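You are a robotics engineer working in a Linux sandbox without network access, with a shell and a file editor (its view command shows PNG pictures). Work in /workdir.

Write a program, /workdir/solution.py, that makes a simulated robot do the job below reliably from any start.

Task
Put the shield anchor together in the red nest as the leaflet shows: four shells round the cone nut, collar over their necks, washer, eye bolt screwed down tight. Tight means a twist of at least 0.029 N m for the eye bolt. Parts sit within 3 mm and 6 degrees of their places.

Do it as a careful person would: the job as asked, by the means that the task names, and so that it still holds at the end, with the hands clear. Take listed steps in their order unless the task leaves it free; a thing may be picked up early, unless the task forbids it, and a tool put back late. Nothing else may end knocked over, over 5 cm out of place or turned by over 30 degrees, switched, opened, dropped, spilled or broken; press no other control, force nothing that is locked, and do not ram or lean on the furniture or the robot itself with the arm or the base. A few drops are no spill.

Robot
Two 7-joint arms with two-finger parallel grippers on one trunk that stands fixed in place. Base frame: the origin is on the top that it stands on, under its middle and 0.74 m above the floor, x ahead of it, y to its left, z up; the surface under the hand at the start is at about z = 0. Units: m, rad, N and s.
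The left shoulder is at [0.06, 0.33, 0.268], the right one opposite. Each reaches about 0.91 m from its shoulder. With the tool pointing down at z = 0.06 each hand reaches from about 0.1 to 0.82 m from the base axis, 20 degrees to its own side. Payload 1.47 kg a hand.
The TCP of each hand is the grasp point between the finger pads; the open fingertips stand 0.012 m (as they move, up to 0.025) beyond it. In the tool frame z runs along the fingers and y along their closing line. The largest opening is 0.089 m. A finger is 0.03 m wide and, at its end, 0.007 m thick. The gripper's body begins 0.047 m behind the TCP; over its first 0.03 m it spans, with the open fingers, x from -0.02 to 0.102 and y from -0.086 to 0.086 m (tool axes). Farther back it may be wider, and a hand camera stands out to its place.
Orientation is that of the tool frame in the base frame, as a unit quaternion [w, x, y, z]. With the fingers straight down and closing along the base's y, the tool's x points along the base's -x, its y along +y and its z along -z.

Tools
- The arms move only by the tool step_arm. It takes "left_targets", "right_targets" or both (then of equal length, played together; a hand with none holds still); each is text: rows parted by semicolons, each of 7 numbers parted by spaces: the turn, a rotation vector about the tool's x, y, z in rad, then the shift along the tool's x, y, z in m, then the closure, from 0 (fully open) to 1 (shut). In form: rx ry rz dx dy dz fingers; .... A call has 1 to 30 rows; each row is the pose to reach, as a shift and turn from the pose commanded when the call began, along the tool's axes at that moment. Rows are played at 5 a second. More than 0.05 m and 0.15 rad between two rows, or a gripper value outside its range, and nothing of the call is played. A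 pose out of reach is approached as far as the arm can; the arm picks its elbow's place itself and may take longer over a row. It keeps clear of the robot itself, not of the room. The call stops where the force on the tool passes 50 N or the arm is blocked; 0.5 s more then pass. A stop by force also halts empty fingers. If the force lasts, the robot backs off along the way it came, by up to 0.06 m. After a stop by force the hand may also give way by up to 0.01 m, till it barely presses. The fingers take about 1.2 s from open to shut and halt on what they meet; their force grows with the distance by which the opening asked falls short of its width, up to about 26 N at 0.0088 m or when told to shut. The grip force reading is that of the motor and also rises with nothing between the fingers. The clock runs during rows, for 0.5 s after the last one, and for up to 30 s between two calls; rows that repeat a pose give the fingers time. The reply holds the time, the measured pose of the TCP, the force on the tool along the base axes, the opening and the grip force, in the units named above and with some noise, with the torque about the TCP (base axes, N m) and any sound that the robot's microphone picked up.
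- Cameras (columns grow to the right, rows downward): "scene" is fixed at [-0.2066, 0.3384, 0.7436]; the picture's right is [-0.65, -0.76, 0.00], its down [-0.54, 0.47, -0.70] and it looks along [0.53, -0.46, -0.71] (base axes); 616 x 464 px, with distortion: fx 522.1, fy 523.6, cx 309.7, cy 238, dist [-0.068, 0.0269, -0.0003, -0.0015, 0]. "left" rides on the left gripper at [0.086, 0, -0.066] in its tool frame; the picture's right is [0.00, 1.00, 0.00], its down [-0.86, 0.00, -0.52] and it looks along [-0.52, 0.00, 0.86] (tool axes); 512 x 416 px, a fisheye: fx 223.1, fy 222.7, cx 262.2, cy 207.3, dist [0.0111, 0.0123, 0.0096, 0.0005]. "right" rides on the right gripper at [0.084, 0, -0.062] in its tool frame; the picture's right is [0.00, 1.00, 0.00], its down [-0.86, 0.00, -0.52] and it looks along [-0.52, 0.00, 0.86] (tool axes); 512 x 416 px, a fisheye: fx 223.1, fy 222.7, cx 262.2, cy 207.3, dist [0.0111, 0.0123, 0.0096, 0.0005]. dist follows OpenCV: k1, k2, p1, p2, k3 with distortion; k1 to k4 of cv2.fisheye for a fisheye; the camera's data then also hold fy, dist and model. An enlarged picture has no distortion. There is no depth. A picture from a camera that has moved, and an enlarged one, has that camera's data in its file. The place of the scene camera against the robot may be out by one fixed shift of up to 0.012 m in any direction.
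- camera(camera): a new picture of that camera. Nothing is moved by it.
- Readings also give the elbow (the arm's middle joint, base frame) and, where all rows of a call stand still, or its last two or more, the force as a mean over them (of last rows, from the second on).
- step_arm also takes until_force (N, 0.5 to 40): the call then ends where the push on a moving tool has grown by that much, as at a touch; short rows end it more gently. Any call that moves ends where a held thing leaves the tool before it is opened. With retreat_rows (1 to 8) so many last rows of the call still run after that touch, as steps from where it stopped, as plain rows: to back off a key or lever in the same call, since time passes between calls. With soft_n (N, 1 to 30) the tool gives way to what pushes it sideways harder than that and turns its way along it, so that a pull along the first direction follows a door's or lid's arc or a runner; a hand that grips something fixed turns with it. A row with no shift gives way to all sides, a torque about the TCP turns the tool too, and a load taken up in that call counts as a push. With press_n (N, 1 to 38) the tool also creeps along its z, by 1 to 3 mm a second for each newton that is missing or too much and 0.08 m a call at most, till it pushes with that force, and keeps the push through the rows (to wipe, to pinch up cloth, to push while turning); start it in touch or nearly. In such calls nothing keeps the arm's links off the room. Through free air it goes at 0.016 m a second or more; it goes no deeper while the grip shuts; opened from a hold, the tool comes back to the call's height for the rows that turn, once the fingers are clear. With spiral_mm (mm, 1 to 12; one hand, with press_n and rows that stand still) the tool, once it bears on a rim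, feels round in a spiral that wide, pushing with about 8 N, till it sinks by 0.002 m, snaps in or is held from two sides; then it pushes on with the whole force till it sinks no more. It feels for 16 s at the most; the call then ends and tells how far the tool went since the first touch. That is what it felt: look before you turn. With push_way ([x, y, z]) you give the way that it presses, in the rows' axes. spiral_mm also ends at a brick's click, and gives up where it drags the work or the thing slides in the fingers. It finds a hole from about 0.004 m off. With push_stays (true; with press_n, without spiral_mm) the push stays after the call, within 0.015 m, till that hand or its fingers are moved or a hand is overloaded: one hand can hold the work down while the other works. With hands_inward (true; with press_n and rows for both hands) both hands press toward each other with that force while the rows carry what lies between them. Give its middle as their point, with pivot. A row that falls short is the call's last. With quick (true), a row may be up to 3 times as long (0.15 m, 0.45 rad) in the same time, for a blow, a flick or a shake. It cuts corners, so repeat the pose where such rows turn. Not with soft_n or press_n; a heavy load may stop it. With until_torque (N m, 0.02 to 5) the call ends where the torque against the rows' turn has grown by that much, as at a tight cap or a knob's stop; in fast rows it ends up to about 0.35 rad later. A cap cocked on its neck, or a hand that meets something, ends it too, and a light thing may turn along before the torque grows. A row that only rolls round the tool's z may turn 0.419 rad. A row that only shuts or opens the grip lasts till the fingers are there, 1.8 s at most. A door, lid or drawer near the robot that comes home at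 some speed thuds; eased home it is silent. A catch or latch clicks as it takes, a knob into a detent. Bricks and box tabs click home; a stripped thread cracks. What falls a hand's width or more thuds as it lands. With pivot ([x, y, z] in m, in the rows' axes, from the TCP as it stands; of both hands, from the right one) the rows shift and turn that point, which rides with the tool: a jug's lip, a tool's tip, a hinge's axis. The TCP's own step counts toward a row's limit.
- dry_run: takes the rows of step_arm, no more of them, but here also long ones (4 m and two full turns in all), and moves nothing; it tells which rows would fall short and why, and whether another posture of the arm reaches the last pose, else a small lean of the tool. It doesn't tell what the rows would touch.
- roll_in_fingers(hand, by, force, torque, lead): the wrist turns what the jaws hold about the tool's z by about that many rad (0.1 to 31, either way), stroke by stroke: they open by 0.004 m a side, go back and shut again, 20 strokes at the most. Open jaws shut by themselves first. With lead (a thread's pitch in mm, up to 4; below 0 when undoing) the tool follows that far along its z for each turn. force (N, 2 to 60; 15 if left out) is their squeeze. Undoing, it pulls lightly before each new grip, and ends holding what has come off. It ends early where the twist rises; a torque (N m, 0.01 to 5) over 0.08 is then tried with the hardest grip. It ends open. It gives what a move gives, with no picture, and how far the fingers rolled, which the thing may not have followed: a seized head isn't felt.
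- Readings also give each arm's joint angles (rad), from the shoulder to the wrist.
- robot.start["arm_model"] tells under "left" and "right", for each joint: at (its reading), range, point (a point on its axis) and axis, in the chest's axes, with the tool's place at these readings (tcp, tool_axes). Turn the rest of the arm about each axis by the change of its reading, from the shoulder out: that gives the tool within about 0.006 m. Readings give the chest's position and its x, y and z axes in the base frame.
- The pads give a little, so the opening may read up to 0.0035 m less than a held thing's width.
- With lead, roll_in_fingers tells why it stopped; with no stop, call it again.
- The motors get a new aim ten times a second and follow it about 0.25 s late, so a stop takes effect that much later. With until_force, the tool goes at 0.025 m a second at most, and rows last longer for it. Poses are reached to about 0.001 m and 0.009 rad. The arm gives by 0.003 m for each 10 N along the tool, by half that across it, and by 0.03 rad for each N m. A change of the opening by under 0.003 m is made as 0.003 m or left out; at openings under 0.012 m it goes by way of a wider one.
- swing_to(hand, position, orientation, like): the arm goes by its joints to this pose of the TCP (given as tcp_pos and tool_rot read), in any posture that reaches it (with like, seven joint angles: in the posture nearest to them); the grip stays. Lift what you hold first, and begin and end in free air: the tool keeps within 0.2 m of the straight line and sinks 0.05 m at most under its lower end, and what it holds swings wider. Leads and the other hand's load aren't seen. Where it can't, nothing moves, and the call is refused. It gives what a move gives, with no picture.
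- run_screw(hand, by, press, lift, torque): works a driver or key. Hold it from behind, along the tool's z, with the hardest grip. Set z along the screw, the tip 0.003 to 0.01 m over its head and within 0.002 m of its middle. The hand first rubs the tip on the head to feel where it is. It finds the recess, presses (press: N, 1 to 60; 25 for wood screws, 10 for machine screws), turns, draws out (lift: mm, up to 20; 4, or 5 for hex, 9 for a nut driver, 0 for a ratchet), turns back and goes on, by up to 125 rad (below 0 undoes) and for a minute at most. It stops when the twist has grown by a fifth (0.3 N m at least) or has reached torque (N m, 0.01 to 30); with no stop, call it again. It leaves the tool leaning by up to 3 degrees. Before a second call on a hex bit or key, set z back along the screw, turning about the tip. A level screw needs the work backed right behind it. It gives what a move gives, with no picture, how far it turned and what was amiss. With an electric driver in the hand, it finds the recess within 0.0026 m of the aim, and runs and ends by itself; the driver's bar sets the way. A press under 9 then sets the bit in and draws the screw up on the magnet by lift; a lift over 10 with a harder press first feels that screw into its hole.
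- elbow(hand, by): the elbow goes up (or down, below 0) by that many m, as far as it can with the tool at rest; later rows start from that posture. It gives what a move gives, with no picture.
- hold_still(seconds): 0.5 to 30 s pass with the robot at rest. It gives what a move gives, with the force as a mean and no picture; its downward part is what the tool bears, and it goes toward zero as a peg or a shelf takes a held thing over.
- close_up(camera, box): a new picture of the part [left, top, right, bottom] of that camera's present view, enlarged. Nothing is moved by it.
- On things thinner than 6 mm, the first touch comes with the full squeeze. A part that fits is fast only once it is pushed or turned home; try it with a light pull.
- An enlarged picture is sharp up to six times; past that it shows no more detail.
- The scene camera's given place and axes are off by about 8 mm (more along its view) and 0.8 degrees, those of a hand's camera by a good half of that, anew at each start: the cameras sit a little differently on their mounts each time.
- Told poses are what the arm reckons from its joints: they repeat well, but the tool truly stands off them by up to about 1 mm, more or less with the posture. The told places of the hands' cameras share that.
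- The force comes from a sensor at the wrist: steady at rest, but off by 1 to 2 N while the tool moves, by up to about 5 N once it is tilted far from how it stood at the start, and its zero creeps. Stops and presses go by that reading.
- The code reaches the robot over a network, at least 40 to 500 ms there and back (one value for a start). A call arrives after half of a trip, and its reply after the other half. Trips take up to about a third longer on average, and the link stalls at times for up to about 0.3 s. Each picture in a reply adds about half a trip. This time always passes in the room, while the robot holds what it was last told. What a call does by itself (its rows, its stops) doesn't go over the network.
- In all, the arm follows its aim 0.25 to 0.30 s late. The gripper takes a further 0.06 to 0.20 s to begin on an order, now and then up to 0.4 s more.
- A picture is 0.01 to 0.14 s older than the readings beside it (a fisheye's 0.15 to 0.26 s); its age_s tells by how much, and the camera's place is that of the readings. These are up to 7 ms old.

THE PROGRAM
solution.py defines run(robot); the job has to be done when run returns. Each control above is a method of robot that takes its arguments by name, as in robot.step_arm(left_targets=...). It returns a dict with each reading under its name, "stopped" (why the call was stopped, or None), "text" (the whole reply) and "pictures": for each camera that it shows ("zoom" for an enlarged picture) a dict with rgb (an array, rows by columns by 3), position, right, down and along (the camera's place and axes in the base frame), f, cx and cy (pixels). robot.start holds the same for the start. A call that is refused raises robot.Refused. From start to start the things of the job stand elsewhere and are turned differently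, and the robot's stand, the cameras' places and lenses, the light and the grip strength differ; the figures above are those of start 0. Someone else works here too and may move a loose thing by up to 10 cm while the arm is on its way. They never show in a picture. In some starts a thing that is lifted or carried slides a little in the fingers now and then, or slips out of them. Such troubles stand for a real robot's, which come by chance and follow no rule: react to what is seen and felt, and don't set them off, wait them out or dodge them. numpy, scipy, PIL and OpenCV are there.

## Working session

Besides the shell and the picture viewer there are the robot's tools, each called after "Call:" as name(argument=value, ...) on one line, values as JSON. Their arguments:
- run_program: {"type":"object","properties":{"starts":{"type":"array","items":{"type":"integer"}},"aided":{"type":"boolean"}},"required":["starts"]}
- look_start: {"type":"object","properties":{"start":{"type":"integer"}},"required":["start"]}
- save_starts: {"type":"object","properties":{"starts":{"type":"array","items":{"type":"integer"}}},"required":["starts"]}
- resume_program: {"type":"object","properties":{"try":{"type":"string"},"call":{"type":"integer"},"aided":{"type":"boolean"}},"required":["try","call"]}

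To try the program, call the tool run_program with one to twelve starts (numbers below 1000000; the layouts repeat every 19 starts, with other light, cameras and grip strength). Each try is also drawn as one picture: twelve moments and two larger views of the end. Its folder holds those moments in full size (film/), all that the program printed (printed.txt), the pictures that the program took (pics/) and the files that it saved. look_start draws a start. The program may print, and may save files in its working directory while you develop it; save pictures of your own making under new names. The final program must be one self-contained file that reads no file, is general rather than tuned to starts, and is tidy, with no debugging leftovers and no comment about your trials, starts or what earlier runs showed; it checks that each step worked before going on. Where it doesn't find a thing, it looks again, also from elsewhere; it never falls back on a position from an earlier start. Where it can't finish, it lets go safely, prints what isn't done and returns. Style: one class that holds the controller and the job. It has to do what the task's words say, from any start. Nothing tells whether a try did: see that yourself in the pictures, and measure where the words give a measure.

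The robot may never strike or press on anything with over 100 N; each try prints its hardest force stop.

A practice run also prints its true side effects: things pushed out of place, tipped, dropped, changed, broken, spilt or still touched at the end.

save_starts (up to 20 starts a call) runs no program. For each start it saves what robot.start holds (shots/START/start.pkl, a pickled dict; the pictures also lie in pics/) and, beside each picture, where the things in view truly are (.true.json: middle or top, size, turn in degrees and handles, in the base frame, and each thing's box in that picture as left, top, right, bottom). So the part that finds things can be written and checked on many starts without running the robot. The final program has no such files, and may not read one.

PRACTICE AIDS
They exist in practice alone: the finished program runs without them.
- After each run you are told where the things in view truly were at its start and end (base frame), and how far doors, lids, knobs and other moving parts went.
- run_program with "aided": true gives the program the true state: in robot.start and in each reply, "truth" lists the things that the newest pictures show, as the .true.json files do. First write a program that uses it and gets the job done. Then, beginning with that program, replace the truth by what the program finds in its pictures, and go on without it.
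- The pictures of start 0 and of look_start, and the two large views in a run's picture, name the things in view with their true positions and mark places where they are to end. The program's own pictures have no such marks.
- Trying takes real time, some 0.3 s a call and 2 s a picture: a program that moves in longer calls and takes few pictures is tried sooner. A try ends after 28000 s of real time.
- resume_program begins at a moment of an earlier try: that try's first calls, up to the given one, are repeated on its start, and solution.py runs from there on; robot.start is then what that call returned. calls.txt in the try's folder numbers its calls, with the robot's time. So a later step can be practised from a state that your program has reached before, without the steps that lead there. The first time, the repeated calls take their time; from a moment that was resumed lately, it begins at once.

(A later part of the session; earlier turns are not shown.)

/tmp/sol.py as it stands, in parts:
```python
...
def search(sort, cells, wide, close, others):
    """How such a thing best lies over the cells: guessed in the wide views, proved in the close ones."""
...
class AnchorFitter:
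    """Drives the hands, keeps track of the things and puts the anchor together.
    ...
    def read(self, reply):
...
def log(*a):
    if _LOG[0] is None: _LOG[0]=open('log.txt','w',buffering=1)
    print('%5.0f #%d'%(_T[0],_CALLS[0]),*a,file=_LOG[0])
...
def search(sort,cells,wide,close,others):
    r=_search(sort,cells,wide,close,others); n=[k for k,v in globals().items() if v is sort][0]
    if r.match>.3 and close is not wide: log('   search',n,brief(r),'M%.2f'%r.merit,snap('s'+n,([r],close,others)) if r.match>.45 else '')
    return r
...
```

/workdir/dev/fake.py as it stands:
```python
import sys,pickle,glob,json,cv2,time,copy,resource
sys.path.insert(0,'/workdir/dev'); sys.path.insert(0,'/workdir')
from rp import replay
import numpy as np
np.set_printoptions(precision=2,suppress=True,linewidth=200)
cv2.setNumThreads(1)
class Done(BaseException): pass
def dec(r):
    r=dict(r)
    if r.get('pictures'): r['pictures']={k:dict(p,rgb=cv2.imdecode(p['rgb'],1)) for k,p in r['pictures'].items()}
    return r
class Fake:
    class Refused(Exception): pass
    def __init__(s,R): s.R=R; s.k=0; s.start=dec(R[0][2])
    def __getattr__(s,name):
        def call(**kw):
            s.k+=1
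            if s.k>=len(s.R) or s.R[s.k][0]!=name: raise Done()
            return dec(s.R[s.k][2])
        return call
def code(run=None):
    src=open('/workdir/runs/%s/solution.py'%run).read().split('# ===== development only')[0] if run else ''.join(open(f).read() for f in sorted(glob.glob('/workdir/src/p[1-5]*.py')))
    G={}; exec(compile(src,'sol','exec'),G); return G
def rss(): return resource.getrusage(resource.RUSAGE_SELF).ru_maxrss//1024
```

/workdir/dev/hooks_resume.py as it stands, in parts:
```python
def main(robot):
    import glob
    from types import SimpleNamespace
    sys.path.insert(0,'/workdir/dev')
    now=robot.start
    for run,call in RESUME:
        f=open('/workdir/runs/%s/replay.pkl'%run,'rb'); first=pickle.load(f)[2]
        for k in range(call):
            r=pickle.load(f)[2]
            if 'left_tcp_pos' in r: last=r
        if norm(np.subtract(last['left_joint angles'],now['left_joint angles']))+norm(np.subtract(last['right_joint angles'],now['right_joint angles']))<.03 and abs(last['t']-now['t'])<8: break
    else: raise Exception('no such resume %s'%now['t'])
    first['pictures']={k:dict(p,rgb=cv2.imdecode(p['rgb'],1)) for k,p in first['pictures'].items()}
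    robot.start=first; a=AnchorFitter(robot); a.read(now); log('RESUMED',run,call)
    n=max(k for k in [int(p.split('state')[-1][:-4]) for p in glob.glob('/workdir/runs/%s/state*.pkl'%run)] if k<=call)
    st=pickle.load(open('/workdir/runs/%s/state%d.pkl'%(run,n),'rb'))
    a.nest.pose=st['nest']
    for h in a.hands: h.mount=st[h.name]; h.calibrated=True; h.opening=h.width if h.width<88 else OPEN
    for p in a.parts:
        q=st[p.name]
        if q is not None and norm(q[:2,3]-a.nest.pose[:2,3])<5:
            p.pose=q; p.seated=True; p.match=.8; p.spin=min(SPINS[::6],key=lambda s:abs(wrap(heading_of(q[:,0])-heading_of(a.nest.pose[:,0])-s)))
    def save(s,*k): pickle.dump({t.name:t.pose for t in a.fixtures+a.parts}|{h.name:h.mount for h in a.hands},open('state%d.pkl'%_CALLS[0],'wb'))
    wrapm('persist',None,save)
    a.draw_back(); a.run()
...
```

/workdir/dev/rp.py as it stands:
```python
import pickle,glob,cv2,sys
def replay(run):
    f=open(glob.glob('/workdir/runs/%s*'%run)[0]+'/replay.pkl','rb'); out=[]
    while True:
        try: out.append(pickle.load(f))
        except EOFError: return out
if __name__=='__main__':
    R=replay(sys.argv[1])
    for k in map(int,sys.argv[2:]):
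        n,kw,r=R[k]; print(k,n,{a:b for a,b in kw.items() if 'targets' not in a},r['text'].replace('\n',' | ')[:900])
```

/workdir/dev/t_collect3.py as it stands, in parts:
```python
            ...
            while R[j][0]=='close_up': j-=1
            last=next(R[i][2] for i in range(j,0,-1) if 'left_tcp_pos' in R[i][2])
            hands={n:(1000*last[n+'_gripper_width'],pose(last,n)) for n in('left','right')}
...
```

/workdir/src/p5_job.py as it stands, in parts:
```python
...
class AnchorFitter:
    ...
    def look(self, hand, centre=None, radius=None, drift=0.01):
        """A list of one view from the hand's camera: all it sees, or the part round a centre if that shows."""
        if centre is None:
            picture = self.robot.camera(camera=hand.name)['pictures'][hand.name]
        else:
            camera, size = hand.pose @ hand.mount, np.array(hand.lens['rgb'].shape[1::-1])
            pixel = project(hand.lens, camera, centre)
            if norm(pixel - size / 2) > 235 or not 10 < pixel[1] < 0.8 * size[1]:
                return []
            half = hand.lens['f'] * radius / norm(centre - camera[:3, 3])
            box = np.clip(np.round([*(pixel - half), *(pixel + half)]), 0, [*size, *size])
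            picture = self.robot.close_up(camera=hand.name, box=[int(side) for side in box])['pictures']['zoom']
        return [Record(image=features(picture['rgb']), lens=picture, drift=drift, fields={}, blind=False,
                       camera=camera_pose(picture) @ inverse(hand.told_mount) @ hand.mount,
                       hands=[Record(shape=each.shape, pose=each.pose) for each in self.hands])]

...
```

Call:
resume_program(try="029_start111", call=390)

```text
start 111: the program ran to its end; ended at 677 s after 29 calls; force stops 0; side effects: shield collar is still touched; picture: runs/030_start111/film.png
truly, at the start (base frame, m): cone nut middle [0.34, -0.053, 0.018], turned 89.0 degrees; shield shell middle [0.284, 0.294, 0.06], turned 174.0 degrees; shield shell middle [0.278, 0.23, 0.06], turned 174.0 degrees; shield shell middle [0.352, 0.287, 0.06], turned 174.0 degrees; shield shell middle [0.346, 0.223, 0.06], turned 174.0 degrees; shield collar middle [0.126, 0.176, 0.006], turned 63.0 degrees; thick washer middle [0.267, -0.194, 0.025], turned -107.0 degrees; eye bolt middle [0.212, -0.085, 0.018], turned -87.0 degrees; shield anchor leaflet middle [0.511, -0.023, 0.133], turned -92.0 degrees; shell holder middle [0.315, 0.258, 0.019], turned -96.0 degrees; eye bolt holder middle [0.311, -0.172, 0.029], turned -107.0 degrees
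truly, at the end (base frame, m): cone nut middle [0.215, 0.095, 0.03], turned 47.0 degrees; shield shell middle [0.215, 0.086, 0.063], turned -88.0 degrees; shield shell middle [0.205, 0.095, 0.063], turned 179.0 degrees; shield shell middle [0.215, 0.105, 0.063], turned 90.0 degrees; shield shell middle [0.225, 0.096, 0.063], turned 4.0 degrees; shield collar middle [0.116, 0.159, 0.123], turned 64.0 degrees; thick washer middle [0.267, -0.194, 0.025], turned -107.0 degrees; eye bolt middle [0.212, -0.085, 0.018], turned -87.0 degrees; shell holder middle [0.314, 0.259, 0.019], turned -96.0 degrees; eye bolt holder middle [0.311, -0.172, 0.029], turned -107.0 degrees; shield anchor leaflet middle [0.511, -0.023, 0.133], turned -92.0 degrees
elbow [-0.105, 0.2369, 0.4981] tcp [118.3 162.5 144.1]
 lift ('1, 2, 3, 4, 5, 6, 7, 8, 9, 10, 11, 12, 13, 14 ', 'row 1: the arm would meet the other arm')
 twist -1.5 ('1, 2, 3, 4, 5, 6, 7, 8, 9, 10, 11 ', 'row 1: the arm would meet the other arm')
 twist 1.5 ('1, 2, 3, 4, 5, 6, 7, 8, 9, 10, 11 ', 'row 1: the arm would meet the other arm')
 out ok
 in ('1, 2, 3, 4, 5, 6, 7, 8, 9, 10, 11, 12, 13, 14 ', 'row 1: the arm would meet the other arm')
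elbow [-0.125, 0.292, 0.4979] tcp [118.5 162.9 144.8]
 lift ('2, 3, 4, 5, 6, 7, 8, 9, 10, 11, 12, 13, 14 ', 'row 2: the arm would meet the other arm')
 twist -1.5 ('2, 3, 4, 5, 6, 7, 8, 9, 10, 11 ', 'row 2: the arm would meet the other arm')
 twist 1.5 ('2, 3, 4, 5, 6, 7, 8, 9, 10, 11 ', 'row 2: the arm would meet the other arm')
 out ok
 in ('1, 2, 3, 4, 5, 6, 7, 8, 9, 10, 11, 12, 13, 14 ', 'row 1: the arm would meet the other arm')
elbow [-0.1391, 0.385, 0.4829] tcp [118.4 162.9 144.8]
 lift ('7, 8, 9, 10, 11, 12, 13, 14 ', 'row 7: the arm would meet the other arm')
 twist -1.5 ('5, 6, 7, 8, 9, 10, 11 ', 'row 5: the arm would meet the other arm')
 twist 1.5 ok
 out ok
 in ('2, 3, 4, 5, 6, 7, 8, 9, 10, 11, 12, 13, 14 ', 'row 2: the arm would meet the other arm')
elbow [-0.1341, 0.442, 0.4641] tcp [118.4 162.7 144.7]
 lift ok
 twist -1.5 ('6, 7, 8, 9, 10, 11 ', 'row 6: the arm would meet the other arm')
 twist 1.5 ok
 out ok
 in ('5, 6, 7, 8, 9, 10, 11, 12, 13, 14 ', 'row 5: the arm would meet the other arm')
elbow [0.009, 0.3281, 0.5611] tcp [118.6 162.7 144.7]
 lift ('2, 3, 4, 5, 6, 7, 8, 9, 10, 11, 12, 13, 14 ', 'row 2: the arm would meet the other arm')
 twist -1.5 ('3, 4, 5, 6, 7, 8, 9, 10, 11 ', 'row 3: the arm would meet the other arm')
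 twist 1.5 ok
 out ok
 in ('1, 2, 3, 4, 5, 6, 7, 8, 9, 10, 11, 12, 13, 14 ', 'row 1: the arm would meet the other arm')
t=676 real=27 cpu=1
```

```bash
cd /workdir; cat runs/028_*/printed.txt runs/029_start1{00,02,03,07,12,13,14,15,16,17}/printed.txt | grep -v '^t=' | sed 's/shell [0-9]/shell/; s/left\|right hand/H/' | sort | uniq -c | sort -rn; for r in runs/028_*; do echo $r $(grep -c again $r/printed.txt) $(tail -1 $r/calls.txt); done
```

```text
     22 The shield anchor is together and its eye bolt is tight.
      6 Trying again, since the washer does not sit right.
      6 Trying again, since the shell slipped out of the H.
      6 Trying again, since the seams between the shells are not to be seen.
      5 Trying again, since the collar does not go in.
      5 Trying again, since no hand has a clear way there.
      4 Trying again, since the shell slipped out of the H hand.
      4 Trying again, since the H fell short of its goal.
      3 Trying again, since the eye bolt slipped out of the H hand.
      3 Trying again, since the eye bolt is not where it was.
      3 Trying again, since the eye bolt is not to be seen.
      3 Trying again, since the cone nut is not where it was.
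      2 Trying again, since the shell does not sit right.
      2 Trying again, since the fingers did not shut on the shell.
      2 Trying again, since the eye bolt slipped out of the H.
      2 Trying again, since the cone nut slipped out of the H hand.
      2 Trying again, since the anchor does not come square to the nest.
      1 Trying again, since the shell does not go in.
      1 Trying again, since the right arm was stopped: stopped in row 3 (H): the held thing left the tool; the commanded pose is now the measured one.
      1 Trying again, since the right arm was stopped: stopped in row 2 (H): the held thing left the tool; the commanded pose is now the measured one.
      1 Trying again, since the eye bolt does not come tight.
      1 Trying again, since the collar slipped out of the H hand.
      1 Trying again, since the collar is not where it was.
      1 Trying again, since the H arm was stopped: stopped in row 12 (left hand): the arm was blocked (forearm on something outside); the commanded pose is now the measured one.
runs/028_start100 2 656 1170.1 s swing_to
runs/028_start101 2 677 1304.0 s swing_to
runs/028_start102 5 845 1594.5 s step_arm
runs/028_start103 3 676 1166.2 s swing_to
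runs/028_start104 1 564 1159.7 s swing_to
runs/028_start105 0 509 1026.6 s swing_to
runs/028_start106 1 569 1117.6 s swing_to
runs/028_start107 5 650 1136.0 s swing_to
runs/028_start108 0 497 815.6 s swing_to
runs/028_start109 1 569 1028.8 s swing_to
runs/028_start110 0 568 1044.4 s swing_to
runs/028_start111 2 742 1290.1 s step_arm
```

```bash
cd /workdir; python - <<'EOF'
import glob,re,collections,numpy as np
S=collections.defaultdict(list)
for d in sorted(glob.glob('runs/02[679]_start*')):
    try: L=open(d+'/log.txt').read().split('\n')
    except: continue
    for a,b in zip(L,L[1:]):
        m=re.search(r'#(\d+)\s+sight (.*?) \[',a)
        if m and 'tops' in b:
            ms=[float(x) for x in re.findall(r'\]/(\d\.\d+)',b)]
            held='slid' in a
            for i,x in enumerate(ms):
                S[(m[2][:5],held,i)].append((x,d[5:],m[1]))
for k in sorted(S):
    v=sorted(S[k]); 
    if k[2]: print(k,len(v),'med %.2f'%np.median([x[0] for x in v]),[(x,d[:3]+d[9:],c) for x,d,c in v[:5]])
EOF
```

```text
('colla', False, 1) 17 med 0.84 [(0.66, '029102', '398'), (0.72, '02614', '274'), (0.76, '029113', '349'), (0.77, '029103', '384'), (0.78, '029112', '431')]
('colla', False, 2) 17 med 0.78 [(0.64, '0267', '609'), (0.71, '029103', '384'), (0.72, '029100', '350'), (0.73, '029114', '1317'), (0.74, '0267', '502')]
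('colla', False, 3) 17 med 0.83 [(0.64, '029114', '1317'), (0.73, '029101', '364'), (0.76, '029102', '398'), (0.76, '029115', '282'), (0.77, '029112', '431')]
('colla', False, 4) 17 med 0.88 [(0.7, '029114', '1317'), (0.78, '0267', '609'), (0.82, '029107', '281'), (0.83, '0267', '502'), (0.85, '029103', '384')]
('colla', True, 1) 34 med 0.81 [(0.57, '0267', '600'), (0.63, '029116', '277'), (0.64, '029114', '1219'), (0.66, '029116', '269'), (0.7, '029114', '1302')]
('colla', True, 2) 34 med 0.68 [(0.46, '029112', '422'), (0.54, '02614', '343'), (0.56, '0260', '367'), (0.56, '029114', '1308'), (0.58, '029114', '1175')]
('colla', True, 3) 34 med 0.82 [(0.38, '029114', '1302'), (0.53, '0260', '367'), (0.54, '029114', '1308'), (0.58, '029114', '1219'), (0.62, '029107', '272')]
('colla', True, 4) 34 med 0.88 [(0.58, '029114', '1302'), (0.67, '029114', '1219'), (0.67, '029114', '1308'), (0.71, '0260', '367'), (0.74, '029116', '269')]
('eye b', False, 1) 108 med 0.82 [(0.0, '0260', '672'), (0.0, '0267', '1063'), (0.0, '0267', '1125'), (0.0, '029100', '820'), (0.0, '029100', '981')]
('eye b', False, 2) 108 med 0.78 [(0.0, '0267', '1090'), (0.0, '0267', '962'), (0.0, '0267', '966'), (0.0, '029100', '502'), (0.0, '029102', '510')]
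('eye b', False, 3) 108 med 0.80 [(0.0, '029100', '1053'), (0.0, '029100', '1058'), (0.0, '029100', '739'), (0.0, '029100', '744'), (0.0, '029100', '892')]
('eye b', False, 4) 108 med 0.79 [(0.0, '0267', '1028'), (0.0, '0267', '1071'), (0.0, '0267', '1075'), (0.0, '0267', '997'), (0.0, '029103', '620')]
('eye b', False, 5) 108 med 0.60 [(0.19, '029117', '496'), (0.2, '029102', '580'), (0.29, '0260', '640'), (0.29, '029102', '631'), (0.31, '0260', '760')]
('eye b', False, 6) 108 med 0.59 [(0.0, '0267', '1063'), (0.0, '0267', '1071'), (0.0, '0267', '1090'), (0.0, '0267', '1125'), (0.0, '029102', '580')]
('eye b', True, 1) 14 med 0.80 [(0.77, '029107', '369'), (0.77, '029115', '370'), (0.78, '02614', '582'), (0.78, '029103', '534'), (0.78, '029116', '443')]
('eye b', True, 2) 14 med 0.81 [(0.55, '029100', '491'), (0.6, '029114', '1409'), (0.61, '0267', '943'), (0.66, '029113', '1074'), (0.74, '029103', '534')]
('eye b', True, 3) 14 med 0.82 [(0.56, '029114', '1409'), (0.68, '029107', '369'), (0.8, '029102', '491'), (0.8, '029116', '443'), (0.81, '029115', '370')]
('eye b', True, 4) 14 med 0.86 [(0.73, '029114', '1409'), (0.79, '02614', '582'), (0.82, '0267', '943'), (0.82, '029107', '369'), (0.83, '029113', '1083')]
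('eye b', True, 5) 14 med 0.73 [(0.62, '029100', '491'), (0.66, '0260', '616'), (0.68, '029102', '491'), (0.69, '029114', '1409'), (0.71, '0267', '943')]
('eye b', True, 6) 14 med 0.76 [(0.32, '029113', '1074'), (0.34, '029113', '1083'), (0.73, '029115', '370'), (0.75, '029102', '491'), (0.76, '0260', '616')]
('shell', False, 1) 61 med 0.87 [(0.51, '029116', '241'), (0.67, '029100', '265'), (0.67, '029116', '156'), (0.68, '0267', '325'), (0.68, '0267', '462')]
('shell', False, 2) 39 med 0.84 [(0.32, '029114', '1039'), (0.49, '029114', '1117'), (0.53, '029101', '326'), (0.66, '0267', '462'), (0.66, '029100', '265')]
('shell', False, 3) 17 med 0.84 [(0.7, '0267', '462'), (0.78, '029103', '346'), (0.79, '029101', '326'), (0.8, '029111', '368'), (0.82, '029102', '243')]
('shell', True, 1) 73 med 0.89 [(0.48, '029114', '645'), (0.49, '029101', '313'), (0.56, '02613', '280'), (0.59, '029114', '1026'), (0.66, '0275', '338')]
('shell', True, 2) 51 med 0.87 [(0.27, '029114', '1026'), (0.3, '029114', '645'), (0.5, '029114', '1104'), (0.55, '029101', '313'), (0.57, '029114', '669')]
('shell', True, 3) 17 med 0.87 [(0.56, '029101', '313'), (0.8, '029117', '225'), (0.83, '0263', '397'), (0.84, '029102', '230'), (0.85, '029114', '1104')]
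('washe', False, 1) 21 med 0.80 [(0.66, '029116', '354'), (0.71, '02614', '456'), (0.71, '029100', '396'), (0.71, '029113', '434'), (0.72, '0260', '475')]
('washe', False, 2) 21 med 0.82 [(0.59, '02614', '456'), (0.67, '0267', '889'), (0.7, '029113', '434'), (0.73, '029114', '1353'), (0.74, '029116', '389')]
('washe', False, 3) 21 med 0.82 [(0.62, '029103', '423'), (0.71, '029115', '316'), (0.73, '029114', '1353'), (0.74, '029100', '396'), (0.75, '029103', '434')]
('washe', False, 4) 21 med 0.86 [(0.69, '0260', '475'), (0.76, '029103', '423'), (0.77, '029100', '431'), (0.78, '0263', '548'), (0.81, '029103', '470')]
('washe', False, 5) 21 med 0.66 [(0.51, '02614', '456'), (0.53, '029116', '343'), (0.54, '029115', '316'), (0.57, '029100', '431'), (0.57, '029107', '314')]
('washe', True, 1) 17 med 0.83 [(0.64, '029114', '1344'), (0.71, '0263', '539'), (0.77, '029113', '425'), (0.77, '029116', '334'), (0.78, '0267', '880')]
('washe', True, 2) 17 med 0.75 [(0.63, '0267', '880'), (0.71, '029113', '425'), (0.72, '029102', '427'), (0.72, '029103', '414'), (0.72, '029114', '1344')]
('washe', True, 3) 17 med 0.80 [(0.47, '029114', '1344'), (0.71, '0260', '466'), (0.72, '029113', '425'), (0.76, '029102', '427'), (0.76, '029115', '309')]
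('washe', True, 4) 17 med 0.87 [(0.72, '0263', '539'), (0.79, '0267', '880'), (0.8, '029113', '425'), (0.81, '029114', '1344'), (0.85, '029103', '461')]
('washe', True, 5) 17 med 0.77 [(0.64, '0263', '539'), (0.67, '029113', '425'), (0.72, '029114', '1344'), (0.72, '029116', '334'), (0.72, '029116', '380')]
```

```bash
cd /workdir; cat runs/029_start114/printed.txt; grep -n -A1 -E "sight (shell|collar)" runs/029_start114/log.txt | grep -v '^--' | sed 's/nest \[.*\/[0-9]* //' | cut -c1-190 | tail -62
```

```text
Trying again, since the shell 1 slipped out of the right hand.
Trying again, since the shell 2 slipped out of the right hand.
Trying again, since the shell 3 slipped out of the right hand.
Trying again, since the fingers did not shut on the shell 3.
Trying again, since the fingers did not shut on the shell 3.
Trying again, since the right arm was stopped: stopped in row 3 (right hand): the held thing left the tool; the commanded pose is now the measured one.
Trying again, since the shell 3 does not go in.
Trying again, since the right arm was stopped: stopped in row 2 (right hand): the held thing left the tool; the commanded pose is now the measured one.
Trying again, since the collar does not go in.
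Trying again, since the collar does not go in.
Trying again, since the collar does not go in.
The shield anchor is together and its eye bolt is tight.
t=2764 real=5594 cpu=997
72:  314 #171   sight shell 1 [268.9   3.9  58.7] tilt(-0.7 1.3 +1) hd91 m0.85/494 slid [-3.  -2.9 -1.6 -0.9  1.2  0.8] [18]
73-  314 #171       tops [ 0.1 -0.1 47.5]/0.83
75:  329 #183   sight shell 1 [265.8  -7.5  17.5] tilt(0.1 0.3 +1) hd89 m0.81/530  [19]
76-  329 #183       tops [ 0.1 -0.2 47.5]/0.80
114:  518 #282   sight shell 2 [267.4 -19.9  61.6] tilt(-0.4 -0.9 +1) hd-93 m0.84/416 slid [ 0.   0.4  1.4  0.3  0.7 -3.3] [30]
115-  518 #282       tops [ 0.1 -0.2 47.5]/0.77 [  0.4   8.7 109.4]/0.85
117:  534 #295   sight shell 2 [264.6  -6.5  17.5] tilt(0.5 -0.2 +1) hd-88 m0.79/480  [31]
118-  534 #295       tops [ 0.1 -0.1 47.5]/0.81 [  0.4   8.7 109.5]/0.84
133:  590 #331   sight shell 3 [267.1  -8.6  13.3] tilt(-0.0 0.3 +1) hd174 m0.47/112  [34]
134-  590 #331       tops [ 0.3 -0.1 47.5]/0.65 [  0.4   8.6 109.4]/0.87 [  0.6  -8.8 109.4]/0.88
244: 1222 #645   sight shell 3 [250.9  -6.7  63.2] tilt(1.0 -3.0 +1) hd170 m0.76/448 slid [  2.1  -0.    3.4  -2.5  -1.5 -10.6] [66]
245- 1222 #645       tops [ 0.5 -1.2 47.3]/0.53 [  1.1   7.6 109.3]/0.48 [ -0.2 -10.7 109.4]/0.30
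250: 1237 #657   sight shell 3 [244.   -2.   61.7] tilt(3.9 -2.6 +1) hd175 m0.67/447 slid [ 6.6 -3.2  1.9 -2.5 -3.9 -4.9] [67]
251- 1237 #657       tops [ 0.2 -0.7 47.3]/0.50 [  0.2   8.8 109.4]/0.89 [ -0.2 -12.4 109.1]/0.63
256: 1250 #669   sight shell 3 [249.9  -4.9  62.5] tilt(0.7 0.4 +1) hd178 m0.87/444 slid [ 1.2  0.2  1.2  0.6 -0.5 -1.4] [68]
257- 1250 #669       tops [ 0.4 -0.6 47.3]/0.50 [  0.3   8.8 109.5]/0.75 [ -0.4 -13.  109. ]/0.57
264: 1260 #678   sight shell 3 [252.7  -5.1  58.4] tilt(-1.4 -0.7 +1) hd-180 m0.87/450 slid [-3.   0.4 -1.9 -0.9  1.5 -0.6] [69]
265- 1260 #678       tops [-0.1  0.1 47. ]/0.69 [ -0.2   8.9 109.4]/0.89 [ -0.6 -13.3 108.7]/0.69
268: 1276 #690   sight shell 3 [251.   -5.4  61.3] tilt(-0.1 0.0 +1) hd179 m0.86/449 slid [ 0.1  0.2  0.7  0.1  0.  -0.9] [70]
269- 1276 #690       tops [ 0.   0.2 46.9]/0.74 [  0.1   9.  109.5]/0.91 [ -0.9 -13.2 108.7]/0.68
274: 1291 #702   sight shell 3 [250.   -5.9  60.9] tilt(0.7 0.8 +1) hd180 m0.85/462 slid [ 1.2  1.1  0.   0.9 -1.  -0.1] [71]
275- 1291 #702       tops [-0.   0.2 46.8]/0.65 [ -0.2   9.8 109.4]/0.85 [ -0.9 -11.8 108.7]/0.58
285: 1310 #718   sight shell 3 [251.7  -6.5  60.1] tilt(-0.8 -0.5 +1) hd-180 m0.84/449 slid [-1.3 -0.1 -0.5 -0.5  0.8  0.3] [72]
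286- 1310 #718       tops [-0.   0.1 46.7]/0.64 [ -0.2  10.8 109.5]/0.88 [ -0.7 -13.4 108.4]/0.70
289: 1325 #730   sight shell 3 [251.   -4.7  61.4] tilt(-0.5 0.2 +1) hd180 m0.86/451 slid [-0.3 -1.1  1.  -0.   0.7 -0.3] [73]
290- 1325 #730       tops [ 0.1  0.2 46.7]/0.73 [  0.    9.3 109.7]/0.87 [ -0.4 -13.2 108.3]/0.73
379: 1879 #1026   sight shell 3 [253.6  -8.7  60.7] tilt(-0.7 1.1 +1) hd-178 m0.89/418 slid [-1.7  2.1 -0.3  1.   0.9  1.8] [94]
380- 1879 #1026       tops [-0.7  2.  46.7]/0.51 [ -0.6  11.  110.1]/0.59 [ -2.3 -13.4 108.2]/0.27
382: 1895 #1039   sight shell 3 [265.2  -6.1  18.2] tilt(-0.1 1.1 +1) hd179 m0.82/293  [95]
383- 1895 #1039       tops [-0.8  2.5 46.7]/0.51 [  0.1   9.8 110.2]/0.69 [ -2.6 -13.6 108.3]/0.32
403: 2004 #1104   sight shell 4 [278.7  -6.7  59.9] tilt(0.7 0.5 +1) hd-0 m0.81/423 slid [-0.9 -1.  -0.3 -0.2  0.8 -0.1] [101]
404- 2004 #1104       tops [-0.4  1.7 46.7]/0.51 [  0.1   9.4 110.1]/0.84 [ -3.6 -14.2 108.1]/0.50 [ -8.9   1.1 110.6]/0.85
406: 2022 #1117   sight shell 4 [265.6  -5.4  17.7] tilt(-0.0 0.3 +1) hd-1 m0.72/363  [102]
407- 2022 #1117       tops [ 0.   1.7 46.7]/0.59 [  0.3   9.8 110.1]/0.75 [ -2.5 -12.8 108.4]/0.49 [ -8.7   1.7 110.5]/0.86
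416: 2070 #1146   sight collar [263.7  -5.1 130.7] tilt(0.2 -0.0 +1) hd30 m0.77/175 slid [-1.4  1.4 -0.3  0.   0.3 -0.1] [105]
417- 2070 #1146       tops [-0.2  1.5 46.3]/0.55 [  0.4   9.1 109.5]/0.81 [ -1.1 -12.3 108. ]/0.68 [ -8.9   0.6 109.7]/0.81 [  8.9   0.  109.3]/0.85
420: 2078 #1154   sight collar [265.7  -6.3 131.5] tilt(1.2 0.9 +1) hd30 m0.79/164 slid [ 0.4  0.2  0.6 -0.1  1.1 -0.7] [106]
421- 2078 #1154       tops [-0.2  1.5 46.4]/0.78 [  0.4   9.3 109.6]/0.81 [ -1.5 -12.4 108.2]/0.70 [ -9.    0.8 109.6]/0.84 [  8.7   0.2 109.2]/0.78
424: 2088 #1162   sight collar [264.5  -6.5 130.4] tilt(0.1 0.9 +1) hd29 m0.77/173 slid [-0.3 -0.2 -0.2 -0.3  0.5 -1.1] [107]
425- 2088 #1162       tops [-0.3  1.5 46.2]/0.38 [  0.3   9.1 109.3]/0.81 [ -1.5 -12.5 108. ]/0.69 [ -8.9   0.7 109.4]/0.84 [  8.8   0.1 108.9]/0.86
433: 2105 #1175   sight collar [265.6  -6.4 130.9] tilt(0.7 0.4 +1) hd59 m0.84/198 slid [-0.4  0.1  0.3  0.4  0.8 -0.5] [108]
434- 2105 #1175       tops [-0.5  1.3 46.2]/0.62 [ -0.    9.1 109.2]/0.88 [ -0.8 -13.5 108.1]/0.58 [ -9.3   0.5 109.3]/0.72 [  8.9  -0.1 109.2]/0.94
437: 2114 #1183   sight collar [264.6  -6.1 130.4] tilt(0.7 0.2 +1) hd61 m0.81/203 slid [ 0.1  0.1 -0.3  0.6  0.4  1.4] [109]
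438- 2114 #1183       tops [-0.6  1.1 46.3]/0.80 [  0.1   9.2 109.2]/0.88 [ -0.5 -13.3 108.4]/0.68 [ -9.2   0.7 109.2]/0.69 [  9.1  -0.  109.2]/0.92
441: 2123 #1190   sight collar [264.1  -7.  130.4] tilt(1.5 0.2 +1) hd61 m0.82/201 slid [-0.9  0.5 -0.4  1.1  1.   0.4] [110]
442- 2123 #1190       tops [-0.7  1.2 46.3]/0.40 [  0.5   9.5 109.1]/0.78 [ -0.1 -12.9 108.5]/0.73 [ -8.8   1.  108.9]/0.69 [  9.2   0.1 109.3]/0.78
450: 2141 #1203   sight collar [265.8  -6.  130.7] tilt(0.8 -1.1 +1) hd-0 m0.82/154 slid [ 0.4  0.4  0.1  1.4  1.  -0.3] [111]
451- 2141 #1203       tops [-0.5  1.  46.2]/0.69 [  0.2   9.  109.3]/0.89 [ -0.7 -12.9 108.8]/0.77 [ -9.3   0.7 109. ]/0.89 [  8.7   0.1 108.9]/0.88
454: 2151 #1211   sight collar [264.6  -7.2 130.5] tilt(0.3 -0.1 +1) hd-0 m0.85/151 slid [ 0.   0.2  0.  -0.   0.2 -0.2] [112]
455- 2151 #1211       tops [-0.9  1.2 46.2]/0.64 [  0.3   8.9 109.1]/0.91 [ -0.5 -13.2 109. ]/0.78 [ -9.1   0.7 108.8]/0.87 [  8.7   0.3 108.6]/0.86
458: 2160 #1219   sight collar [264.8  -7.6 130.9] tilt(0.3 0.4 +1) hd-2 m0.83/157 slid [-0.5 -0.7 -0.2 -0.3  0.4 -1.9] [113]
459- 2160 #1219       tops [-1.2  1.3 46.1]/0.64 [ -0.9   7.8 108.8]/0.64 [ -0.4 -13.2 109.3]/0.60 [ -9.4   0.3 108.7]/0.58 [  8.5   0.4 108.3]/0.67
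496: 2324 #1302   sight collar [264.1  -8.1 130.1] tilt(0.6 0.5 +1) hd56 m0.82/185 slid [-2.4  0.6 -0.1  0.2  0.6 -3.7] [121]
497- 2324 #1302       tops [-1.   3.1 46.1]/0.50 [ -0.3   9.1 108.9]/0.70 [ -1.4 -12.  108.8]/0.67 [ -8.8   1.8 108.8]/0.38 [  8.    1.7 108. ]/0.58
500: 2332 #1308   sight collar [264.9  -5.6 131.2] tilt(1.1 1.0 +1) hd59 m0.80/179 slid [ 0.1 -0.4  0.3  0.3  1.4 -1. ] [122]
501- 2332 #1308       tops [-1.   3.1 46.1]/1.00 [ -0.4   9.1 108.9]/0.77 [  0.6 -11.  108.8]/0.56 [ -8.    1.2 108.8]/0.54 [  7.8   1.7 108. ]/0.67
503: 2344 #1317   sight collar [265.6  -7.4  99.7] tilt(0.6 -1.0 +1) hd61 m0.83/402  [123]
504- 2344 #1317       tops [-0.9  3.1 46.3]/0.00 [ -0.4   8.5 109.3]/0.79 [  0.3 -10.3 109. ]/0.73 [ -8.9   1.6 109.1]/0.64 [  7.6   1.  108.2]/0.70
```

```bash
cd /workdir; for r in runs/02[3-9]_start*; do [ -f $r/log.txt ] && grep -E "sight washer|took washer|locate washer|release \w+ \[.*F" $r/log.txt | grep -B1 -A3 "took washer" | grep -v '^--' | sed -E 's/nest \[([^]]*)\][^/]*\/[0-9]+/nest[\1]/; s/ +/ /g' | cut -c1-170 | sed "s/^/${r:5:3}${r:14} /"; done | tail -100
```

```text
0259  482 #311 sight washer [318.5 -4. 111.6] tilt(-0.7 -0.5 +1) hd-18 m0.83/307 nest[317.2 -4.1 0.2] [33]
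0260  685 #388 locate washer [ 186.2 -174.9 22.6] tilt(0.2 -0.6 +1) hd-110 m0.94/111 [39]
0260  696 #395 took washer top left w30.0
0260  808 #445 locate washer [ 186.6 -177.5 22.7] tilt(0.4 -0.5 +1) hd-104 m0.96/116 [42]
0260  819 #452 locate washer [ 186.3 -177.3 22.7] tilt(0.8 -0.4 +1) hd-105 m0.95/110 [43]
0260  830 #459 took washer top left w29.6
0260  836 #466 sight washer [266.3 -8.4 137.3] tilt(-1.0 0.8 +1) hd-75 m0.93/123 nest[264. -6.6 -0.3] slid [ 1.4 -1. 1. 0.6 -0.9 -0. ] [44]
0260  845 #470 release left [264.5 -7. 111.3] tilt(-0.1 0.1 +1) hd-75 m0.93/123 F [-0.5 0.5 3.2]
0260  848 #475 sight washer [265. -6.4 111.5] tilt(-0.7 -0.9 +1) hd-74 m0.81/308 nest[264.2 -6.5 -0.4] [45]
02614  574 #366 locate washer [ 271. -141.9 22.7] tilt(0.4 -0.3 +1) hd-105 m0.95/110 [35]
02614  584 #373 took washer top left w30.0
02614  689 #424 locate washer [281.7 -99.7 13.4] tilt(0.1 -0.3 +1) hd25 m0.97/78 [39]
02614  699 #431 locate washer [281.7 -99. 13.4] tilt(0.4 -1.2 +1) hd26 m0.91/78 [40]
02614  711 #440 took washer top left w27.6
02614  719 #447 sight washer [264.2 98.1 137.2] tilt(-0.0 -0.6 +1) hd137 m0.89/101 nest[265.8 97.3 0.1] slid [ 1.2 -0.6 0.3 -0.5 -0.4 1.5] [41]
02614  726 #451 release left [266.9 97.5 111.3] tilt(-0.2 0.4 +1) hd135 m0.89/101 F [-0.6 0.5 4.1]
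02614  730 #456 sight washer [266.4 97.4 110.6] tilt(-0.7 -0.2 +1) hd133 m0.81/309 nest[265.5 97.2 -0.3] [42]
0263  852 #462 locate washer [ 253.6 -227.9 22.8] tilt(-0.0 0.4 +1) hd-74 m0.97/110 [51]
0263  863 #469 took washer top right w27.6
0263  968 #518 locate washer [ 270.3 -227.1 21.2] tilt(27.6 -4.1 +1) hd-96 m0.95/129 [54]
0263  980 #525 locate washer [ 269.6 -227.3 21.2] tilt(27.2 -4.3 +1) hd-96 m0.73/86 [55]
0263  991 #532 took washer top right w29.9
0263  998 #539 sight washer [313.4 41.4 136.8] tilt(2.9 1.5 +1) hd-118 m0.88/250 nest[314.5 43.4 0.3] slid [ 1.5 0.9 1. -1.9 -2.5 2.1] [56]
0263  1008 #543 release right [314.8 44.2 110.7] tilt(0.1 -0.1 +1) hd-120 m0.88/250 F [ 1.6 -1. 4.3]
0263  1012 #548 sight washer [315.1 43.4 111.7] tilt(-0.3 -0.2 +1) hd-118 m0.90/342 nest[314.9 42.8 -0. ] [57]
0267  1008 #623 locate washer [255.8 -53.3 23. ] tilt(0.2 -0.3 +1) hd-104 m0.95/109 [58]
0267  1018 #630 took washer top left w27.5
0267  1131 #681 locate washer [270.7 -33.5 13.5] tilt(-0.5 0.2 +1) hd157 m0.96/100 [61]
0267  1142 #688 locate washer [270.9 -33. 13.5] tilt(-0.6 -0.2 +1) hd156 m0.92/82 [62]
0267  1262 #743 locate washer [272.4 -32.8 13.6] tilt(0.9 2.4 +1) hd111 m0.94/102 [65]
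0267  1503 #864 locate washer [285.3 -44.7 14.1] tilt(0.4 0.2 +1) hd75 m0.67/12 [76]
0267  1515 #873 took washer top right w27.5
0267  1520 #880 sight washer [315.7 97.4 135.6] tilt(-0.6 0.9 +1) hd75 m0.85/113 nest[315.4 97.1 0.2] slid [ 1.4 1.9 -1.1 -0.8 0.9 -0. ] [77]
0267  1528 #884 release right [315.1 96.7 110.9] tilt(-0.1 0.1 +1) hd75 m0.85/113 F [-0.3 -0.4 3.1]
0267  1531 #889 sight washer [315.2 96.7 111.4] tilt(-0.2 -0.2 +1) hd76 m0.83/315 nest[315. 97.4 0.1] [78]
029100  612 #363 locate washer [ 313.4 -260.3 22.8] tilt(0.2 -0.3 +1) hd-107 m0.95/110 [38]
029100  622 #370 took washer top right w28.8
029100  629 #377 sight washer [311.9 -3.2 135.6] tilt(2.5 -1.3 +1) hd-106 m0.88/121 nest[314.4 -4.7 0.2] slid [-0.3 -2.4 -1.4 -2.7 0.6 -1.4] [39]
029100  638 #381 release right [315. -4.3 109.6] tilt(0.0 -0.0 +1) hd-105 m0.88/121 F [ 0.6 -0.1 0.7]
029100  642 #386 sight washer [317.3 -5.3 111.4] tilt(-0.2 0.1 +1) hd-104 m0.90/334 nest[314.3 -4.5 0. ] [40]
029100  686 #408 locate washer [318.3 -4.7 111.4] tilt(-0.2 0.2 +1) hd-105 m0.89/116 [43]
029100  696 #415 took washer top left w27.7
029100  703 #422 sight washer [314.1 -5. 138.3] tilt(0.0 0.2 +1) hd-46 m0.90/110 nest[315. -3.8 0. ] slid [-1.3 -0.9 1.8 -0.3 -0.1 -0.7] [44]
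029100  713 #426 release left [315.8 -3.1 110.2] tilt(-0.1 -0.1 +1) hd-45 m0.90/110 F [ 0.4 -0.6 0.5]
029100  716 #431 sight washer [316.4 -2.8 111.2] tilt(-0.6 -0.5 +1) hd-45 m0.85/308 nest[314.7 -3.9 0.1] [45]
029102  706 #413 locate washer [253.7 -52.2 22.6] tilt(-0.1 -0.2 +1) hd-103 m0.94/110 [38]
029102  716 #420 took washer top left w29.9
029102  724 #427 sight washer [315.6 95.2 135.4] tilt(0.5 0.1 +1) hd-16 m0.97/115 nest[314.5 95.7 -0.2] slid [-0.6 -0.1 -0.3 -0.3 0.3 -0.9] [39]
029102  734 #431 release left [315.4 95.4 109.9] tilt(0.0 -0.2 +1) hd-15 m0.97/115 F [-0.2 0.5 2.8]
029102  737 #436 sight washer [316.5 96. 111.7] tilt(-1.2 -0.6 +1) hd-16 m0.84/323 nest[314.6 95.7 -0.1] [40]
029103  709 #399 locate washer [ 232.3 -168.6 22.6] tilt(0.2 -0.2 +1) hd-65 m0.92/110 [48]
029103  719 #406 took washer top left w28.8
029103  729 #414 sight washer [314.9 92.7 138.1] tilt(1.2 0.5 +1) hd90 m0.86/114 nest[315.1 94.5 0.1] slid [-1.8 2.1 1.6 1. 0.5 -0.1] [49]
029103  738 #418 release left [316.9 95.2 110. ] tilt(0.1 -0.1 +1) hd90 m0.86/114 F [-0.4 0. 1.4]
029103  741 #423 sight washer [318. 96.1 111.2] tilt(-0.8 -0.1 +1) hd91 m0.72/335 nest[315. 95. -0.3] [50]
029103  786 #447 locate washer [318.8 95.5 110.9] tilt(-0.1 -0.5 +1) hd87 m0.93/114 [53]
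029103  795 #454 took washer top right w27.6
029103  801 #461 sight washer [314.5 94.5 136. ] tilt(0.5 -0.6 +1) hd44 m0.85/117 nest[316. 94.4 -0. ] slid [-1.6 1.1 -0.2 0.9 -0.2 -0.9] [54]
029103  810 #465 release right [316.5 93.9 110.2] tilt(-0.1 0.1 +1) hd45 m0.85/117 F [0.4 0. 0.1]
029103  813 #470 sight washer [318.6 93.4 111.5] tilt(-0.1 -0.5 +1) hd49 m0.82/316 nest[315.9 93.9 -0.3] [55]
029107  514 #291 locate washer [ 303.8 -204.4 23. ] tilt(0.3 -0.3 +1) hd-90 m0.95/110 [31]
029107  525 #298 took washer top right w27.7
029107  532 #305 sight washer [268. 47.3 137.8] tilt(0.5 -0.9 +1) hd-75 m0.86/123 nest[264.8 46.5 0.1] slid [-0.3 1.7 2.6 -0.4 1.2 0.2] [32]
029107  541 #309 release right [265.1 46.9 110.9] tilt(0.1 0.1 +1) hd-75 m0.86/123 F [-0.8 0. 3. ]
029107  545 #314 sight washer [265.2 46.4 111.4] tilt(-0.5 -0.2 +1) hd-74 m0.85/325 nest[264.5 46.5 0.3] [33]
029112  770 #443 locate washer [243.7 -51.8 22.9] tilt(0.2 0.4 +1) hd-79 m0.94/110 [40]
029112  777 #447 took washer top left w29.7
029112  785 #454 sight washer [262.3 149. 136.8] tilt(0.8 -0.4 +1) hd-16 m0.98/104 nest[264.2 146.5 -0.1] slid [-0.9 1.2 -0.3 -0. 0.6 -1.2] [41]
029112  794 #458 release left [263.5 146.1 110.4] tilt(-0.3 -0.1 +1) hd-15 m0.98/104 F [ 0.2 -0.5 1. ]
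029112  798 #463 sight washer [264.5 146.5 110.9] tilt(-0.5 -0.7 +1) hd-15 m0.83/323 nest[264.1 146.5 -0.4] [42]
029113  792 #411 locate washer [ 89.5 -204.4 22.8] tilt(0.1 0.0 +1) hd-74 m0.87/118 [37]
029113  804 #418 took washer top left w29.0
029113  809 #425 sight washer [168. -6.8 137. ] tilt(-1.9 -1.1 +1) hd-75 m0.95/230 nest[164.9 -5. 0.4] slid [ 0.3 -0.6 0.1 2. 0.5 0.3] [38]
029113  819 #429 release left [166.1 -6.1 111.1] tilt(-0.2 -0.0 +1) hd-75 m0.95/230 F [-0.2 0.2 3.7]
029113  822 #434 sight washer [166.3 -5.7 112.4] tilt(0.4 0.8 +1) hd-77 m0.82/309 nest[164.9 -4.9 0.6] [39]
029114  2373 #1330 locate washer [ 188.4 -176.6 23.7] tilt(-0.0 0.8 +1) hd-26 m0.90/111 [125]
029114  2382 #1337 took washer top left w29.5
029114  2389 #1344 sight washer [262.8 -9.8 134.9] tilt(0.1 0.3 +1) hd48 m0.91/114 nest[265.5 -6.9 0.1] slid [-3.3 -0.1 -1.9 -0.1 0.3 2.3] [126]
029114  2397 #1348 release left [265.9 -7.9 110.4] tilt(-0.3 0.2 +1) hd45 m0.91/114 F [-0.4 0. -0.3]
029114  2400 #1353 sight washer [266.6 -7.3 111.2] tilt(-0.2 -0.8 +1) hd46 m0.82/322 nest[265.2 -6.7 0.1] [127]
029115  540 #296 locate washer [ 188.7 -148.6 22.7] tilt(-0.1 0.1 +1) hd-95 m0.95/110 [30]
029115  550 #302 took washer top left w30.0
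029115  558 #309 sight washer [314.4 -1.1 135.4] tilt(-0.0 -0.0 +1) hd-16 m0.95/103 nest[313.5 -3.2 -0.6] slid [-0.5 1.6 -0.3 0.1 -0.1 -0.7] [31]
029115  566 #311 release left [314.2 -3.5 109.8] tilt(-0.0 0.1 +1) hd-15 m0.95/103 F [-0.2 0.3 2.4]
029115  569 #316 sight washer [314.8 -2.9 110.7] tilt(-0.4 -0.9 +1) hd-16 m0.83/323 nest[313.2 -3.1 -0.6] [32]
029116  515 #320 locate washer [ 359.7 -139.5 22.8] tilt(-0.0 -0.3 +1) hd-82 m0.95/110 [34]
029116  525 #327 took washer top right w27.6
029116  531 #334 sight washer [314.8 43.9 133.6] tilt(3.3 -0.6 +1) hd-137 m0.73/119 nest[316.7 44.1 -0. ] slid [ 1.9 -1.5 -2.2 -2.7 -2. -1.2] [35]
029116  540 #338 release right [317.8 44.1 108.9] tilt(-0.3 -0.0 +1) hd-136 m0.73/119 F [0.2 0.9 0.2]
029116  544 #343 sight washer [320.7 44.3 111.6] tilt(-0.5 -0.0 +1) hd-134 m0.85/330 nest[316.7 44.1 -0. ] [36]
029116  588 #366 locate washer [318.6 44. 111.4] tilt(-0.4 -0.4 +1) hd-132 m0.87/113 [39]
029116  597 #373 took washer top left w29.6
029116  602 #380 sight washer [316.9 43.6 137.9] tilt(-0.6 0.1 +1) hd-137 m0.84/146 nest[315.4 43.7 0.1] slid [ 0.4 1.6 1.1 0.5 0.3 -1.3] [40]
029116  610 #384 release left [316.4 43.1 111.8] tilt(0.0 -0.2 +1) hd-135 m0.84/146 F [-0.6 0.9 4.1]
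029116  614 #389 sight washer [316.1 44.4 111.7] tilt(-0.9 0.3 +1) hd-136 m0.74/301 nest[315.6 44.1 0. ] [41]
029117  501 #290 locate washer [ 252. -225.2 22.8] tilt(0.1 -0.3 +1) hd-75 m0.94/108 [31]
029117  512 #297 took washer top left w30.0
029117  519 #304 sight washer [312.9 44. 134.8] tilt(0.9 0.1 +1) hd-14 m0.90/124 nest[313.3 45.8 0.4] slid [-1.1 -0.8 -1.3 -0.2 0.6 1.6] [32]
029117  529 #308 release left [313.8 45.1 110.1] tilt(0.4 -0.1 +1) hd-14 m0.90/124 F [0.9 0. 0.5]
029117  532 #313 sight washer [314.6 45.4 111.3] tilt(-0.3 -0.4 +1) hd-14 m0.80/314 nest[313.2 45.8 0.2] [33]
```

```bash
cd /workdir; cat > dev/t_elb.py <<'EOF'
from fake import *
G=code(); globals().update(G)
import sys
R=replay('029_start113'); a=AnchorFitter(Fake(R))
for k in range(335,356):
    n,kw,r=R[k]
    if 'left_elbow' in r and n!='close_up': print(k,n,[x[:1] for x in kw if 'targ' in x],np.array(r['left_elbow'])*1000,np.array(r['left_tcp_pos'])*1000,np.array(r['left_joint angles']),r.get('stopped'))
# all parks in all runs: largest elbow y
import glob
for d in sorted(glob.glob('/workdir/runs/029_*'))+sorted(glob.glob('/workdir/runs/026_*')):
    R=replay(d.split('/')[-1]); ys=[(round(1000*r[h+'_elbow'][1]*s),h[0],k,n) for k,(n,kw,r) in enumerate(R) if 'left_elbow' in r and n!='close_up' for h,s in(('left',1),('right',-1))]
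    big=sorted(ys)[::-1]; out=[]
    for y in big:
        if y[0]>485 and all(abs(y[2]-o[2])>25 for o in out): out.append(y)
    print(d[-12:],out)
EOF
cd dev; python t_elb.py
```

```text
335 step_arm ['l'] [179.  397.9 533.1] [167.2  -5.1 157.1] [-0.85  0.55  2.15  2.54 -0.55  1.    1.7 ] None
337 step_arm ['r'] [178.9 398.2 532.1] [167.1  -5.2 157.4] [-0.85  0.55  2.15  2.54 -0.55  1.    1.7 ] None
341 step_arm ['l'] [174.  387.  536.9] [165.9  -5.4 139. ] [-0.82  0.51  2.11  2.57 -0.56  0.93  1.69] None
342 step_arm ['l'] [175.  388.  536.1] [166.7  -5.2 140.5] [-0.83  0.52  2.12  2.57 -0.57  0.94  1.69] None
343 step_arm ['l'] [175.2 389.1 536.1] [165.9  -4.4 139.4] [-0.83  0.52  2.12  2.57 -0.57  0.94  1.69] None
344 step_arm ['l'] [172.2 379.1 539.9] [166.4  -6.  126.4] [-0.8   0.48  2.07  2.58 -0.57  0.88  1.68] None
345 step_arm ['l'] [172.2 379.1 539.9] [166.3  -6.  126.3] [-0.8   0.48  2.07  2.58 -0.57  0.88  1.68] None
346 step_arm ['l'] [181.1 402.3 530.1] [165.7  -5.8 169.7] [-0.85  0.58  2.19  2.52 -0.56  1.05  1.69] None
350 step_arm ['l'] [ 72.9 571.1 443. ] [328.7 230.2 252.2] [-1.67  1.06  2.36  2.5  -0.66  1.54  1.92] stopped in row 12 (left hand): the arm was blocked (forearm on something outside); the commanded pose is now the measured one
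351 elbow [] [-59.9 409.8 528. ] [328.1 229.8 251.9] [-2.61  0.68  3.    2.56 -0.09  1.25  1.32] None
352 step_arm ['l'] [-125.9  477.1  447.9] [279.6 411.  309.4] [-2.58  1.07  2.63  2.46 -0.45  1.68  1.81] None
353 swing_to [] [-97.9 221.  495.8] [280.2 410.1 310. ] [-0.56 -0.87  0.14  2.49  0.1   1.52  1.09] None
354 step_arm ['r'] [-97.1 221.1 496. ] [280.3 410.  310. ] [-0.57 -0.87  0.14  2.49  0.1   1.52  1.09] None
355 step_arm ['l'] [-93.9 371.9 519. ] [320.2 275.1 309.8] [ 0.26 -0.74 -0.03  2.43 -0.02  1.45 -0.61] None
029_start100 [(534, 'r', 3, 'swing_to')]
029_start101 [(489, 'l', 0, 'start')]
029_start102 [(546, 'r', 315, 'step_arm')]
029_start103 []
029_start107 [(572, 'r', 244, 'step_arm')]
029_start111 [(494, 'l', 0, 'start')]
029_start112 []
029_start113 [(571, 'l', 350, 'step_arm')]
029_start114 []
029_start115 []
029_start116 [(525, 'l', 0, 'start')]
029_start117 []
s/026_start0 []
/026_start13 [(504, 'r', 3, 'swing_to')]
/026_start14 [(495, 'l', 2, 'step_arm')]
/026_start16 [(494, 'l', 2, 'step_arm')]
/026_start17 []
s/026_start2 [(526, 'l', 0, 'start')]
s/026_start3 [(601, 'r', 532, 'step_arm')]
s/026_start5 [(529, 'r', 1, 'step_arm'), (488, 'r', 299, 'step_arm')]
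s/026_start7 []
s/026_start9 [(539, 'l', 0, 'start')]
```

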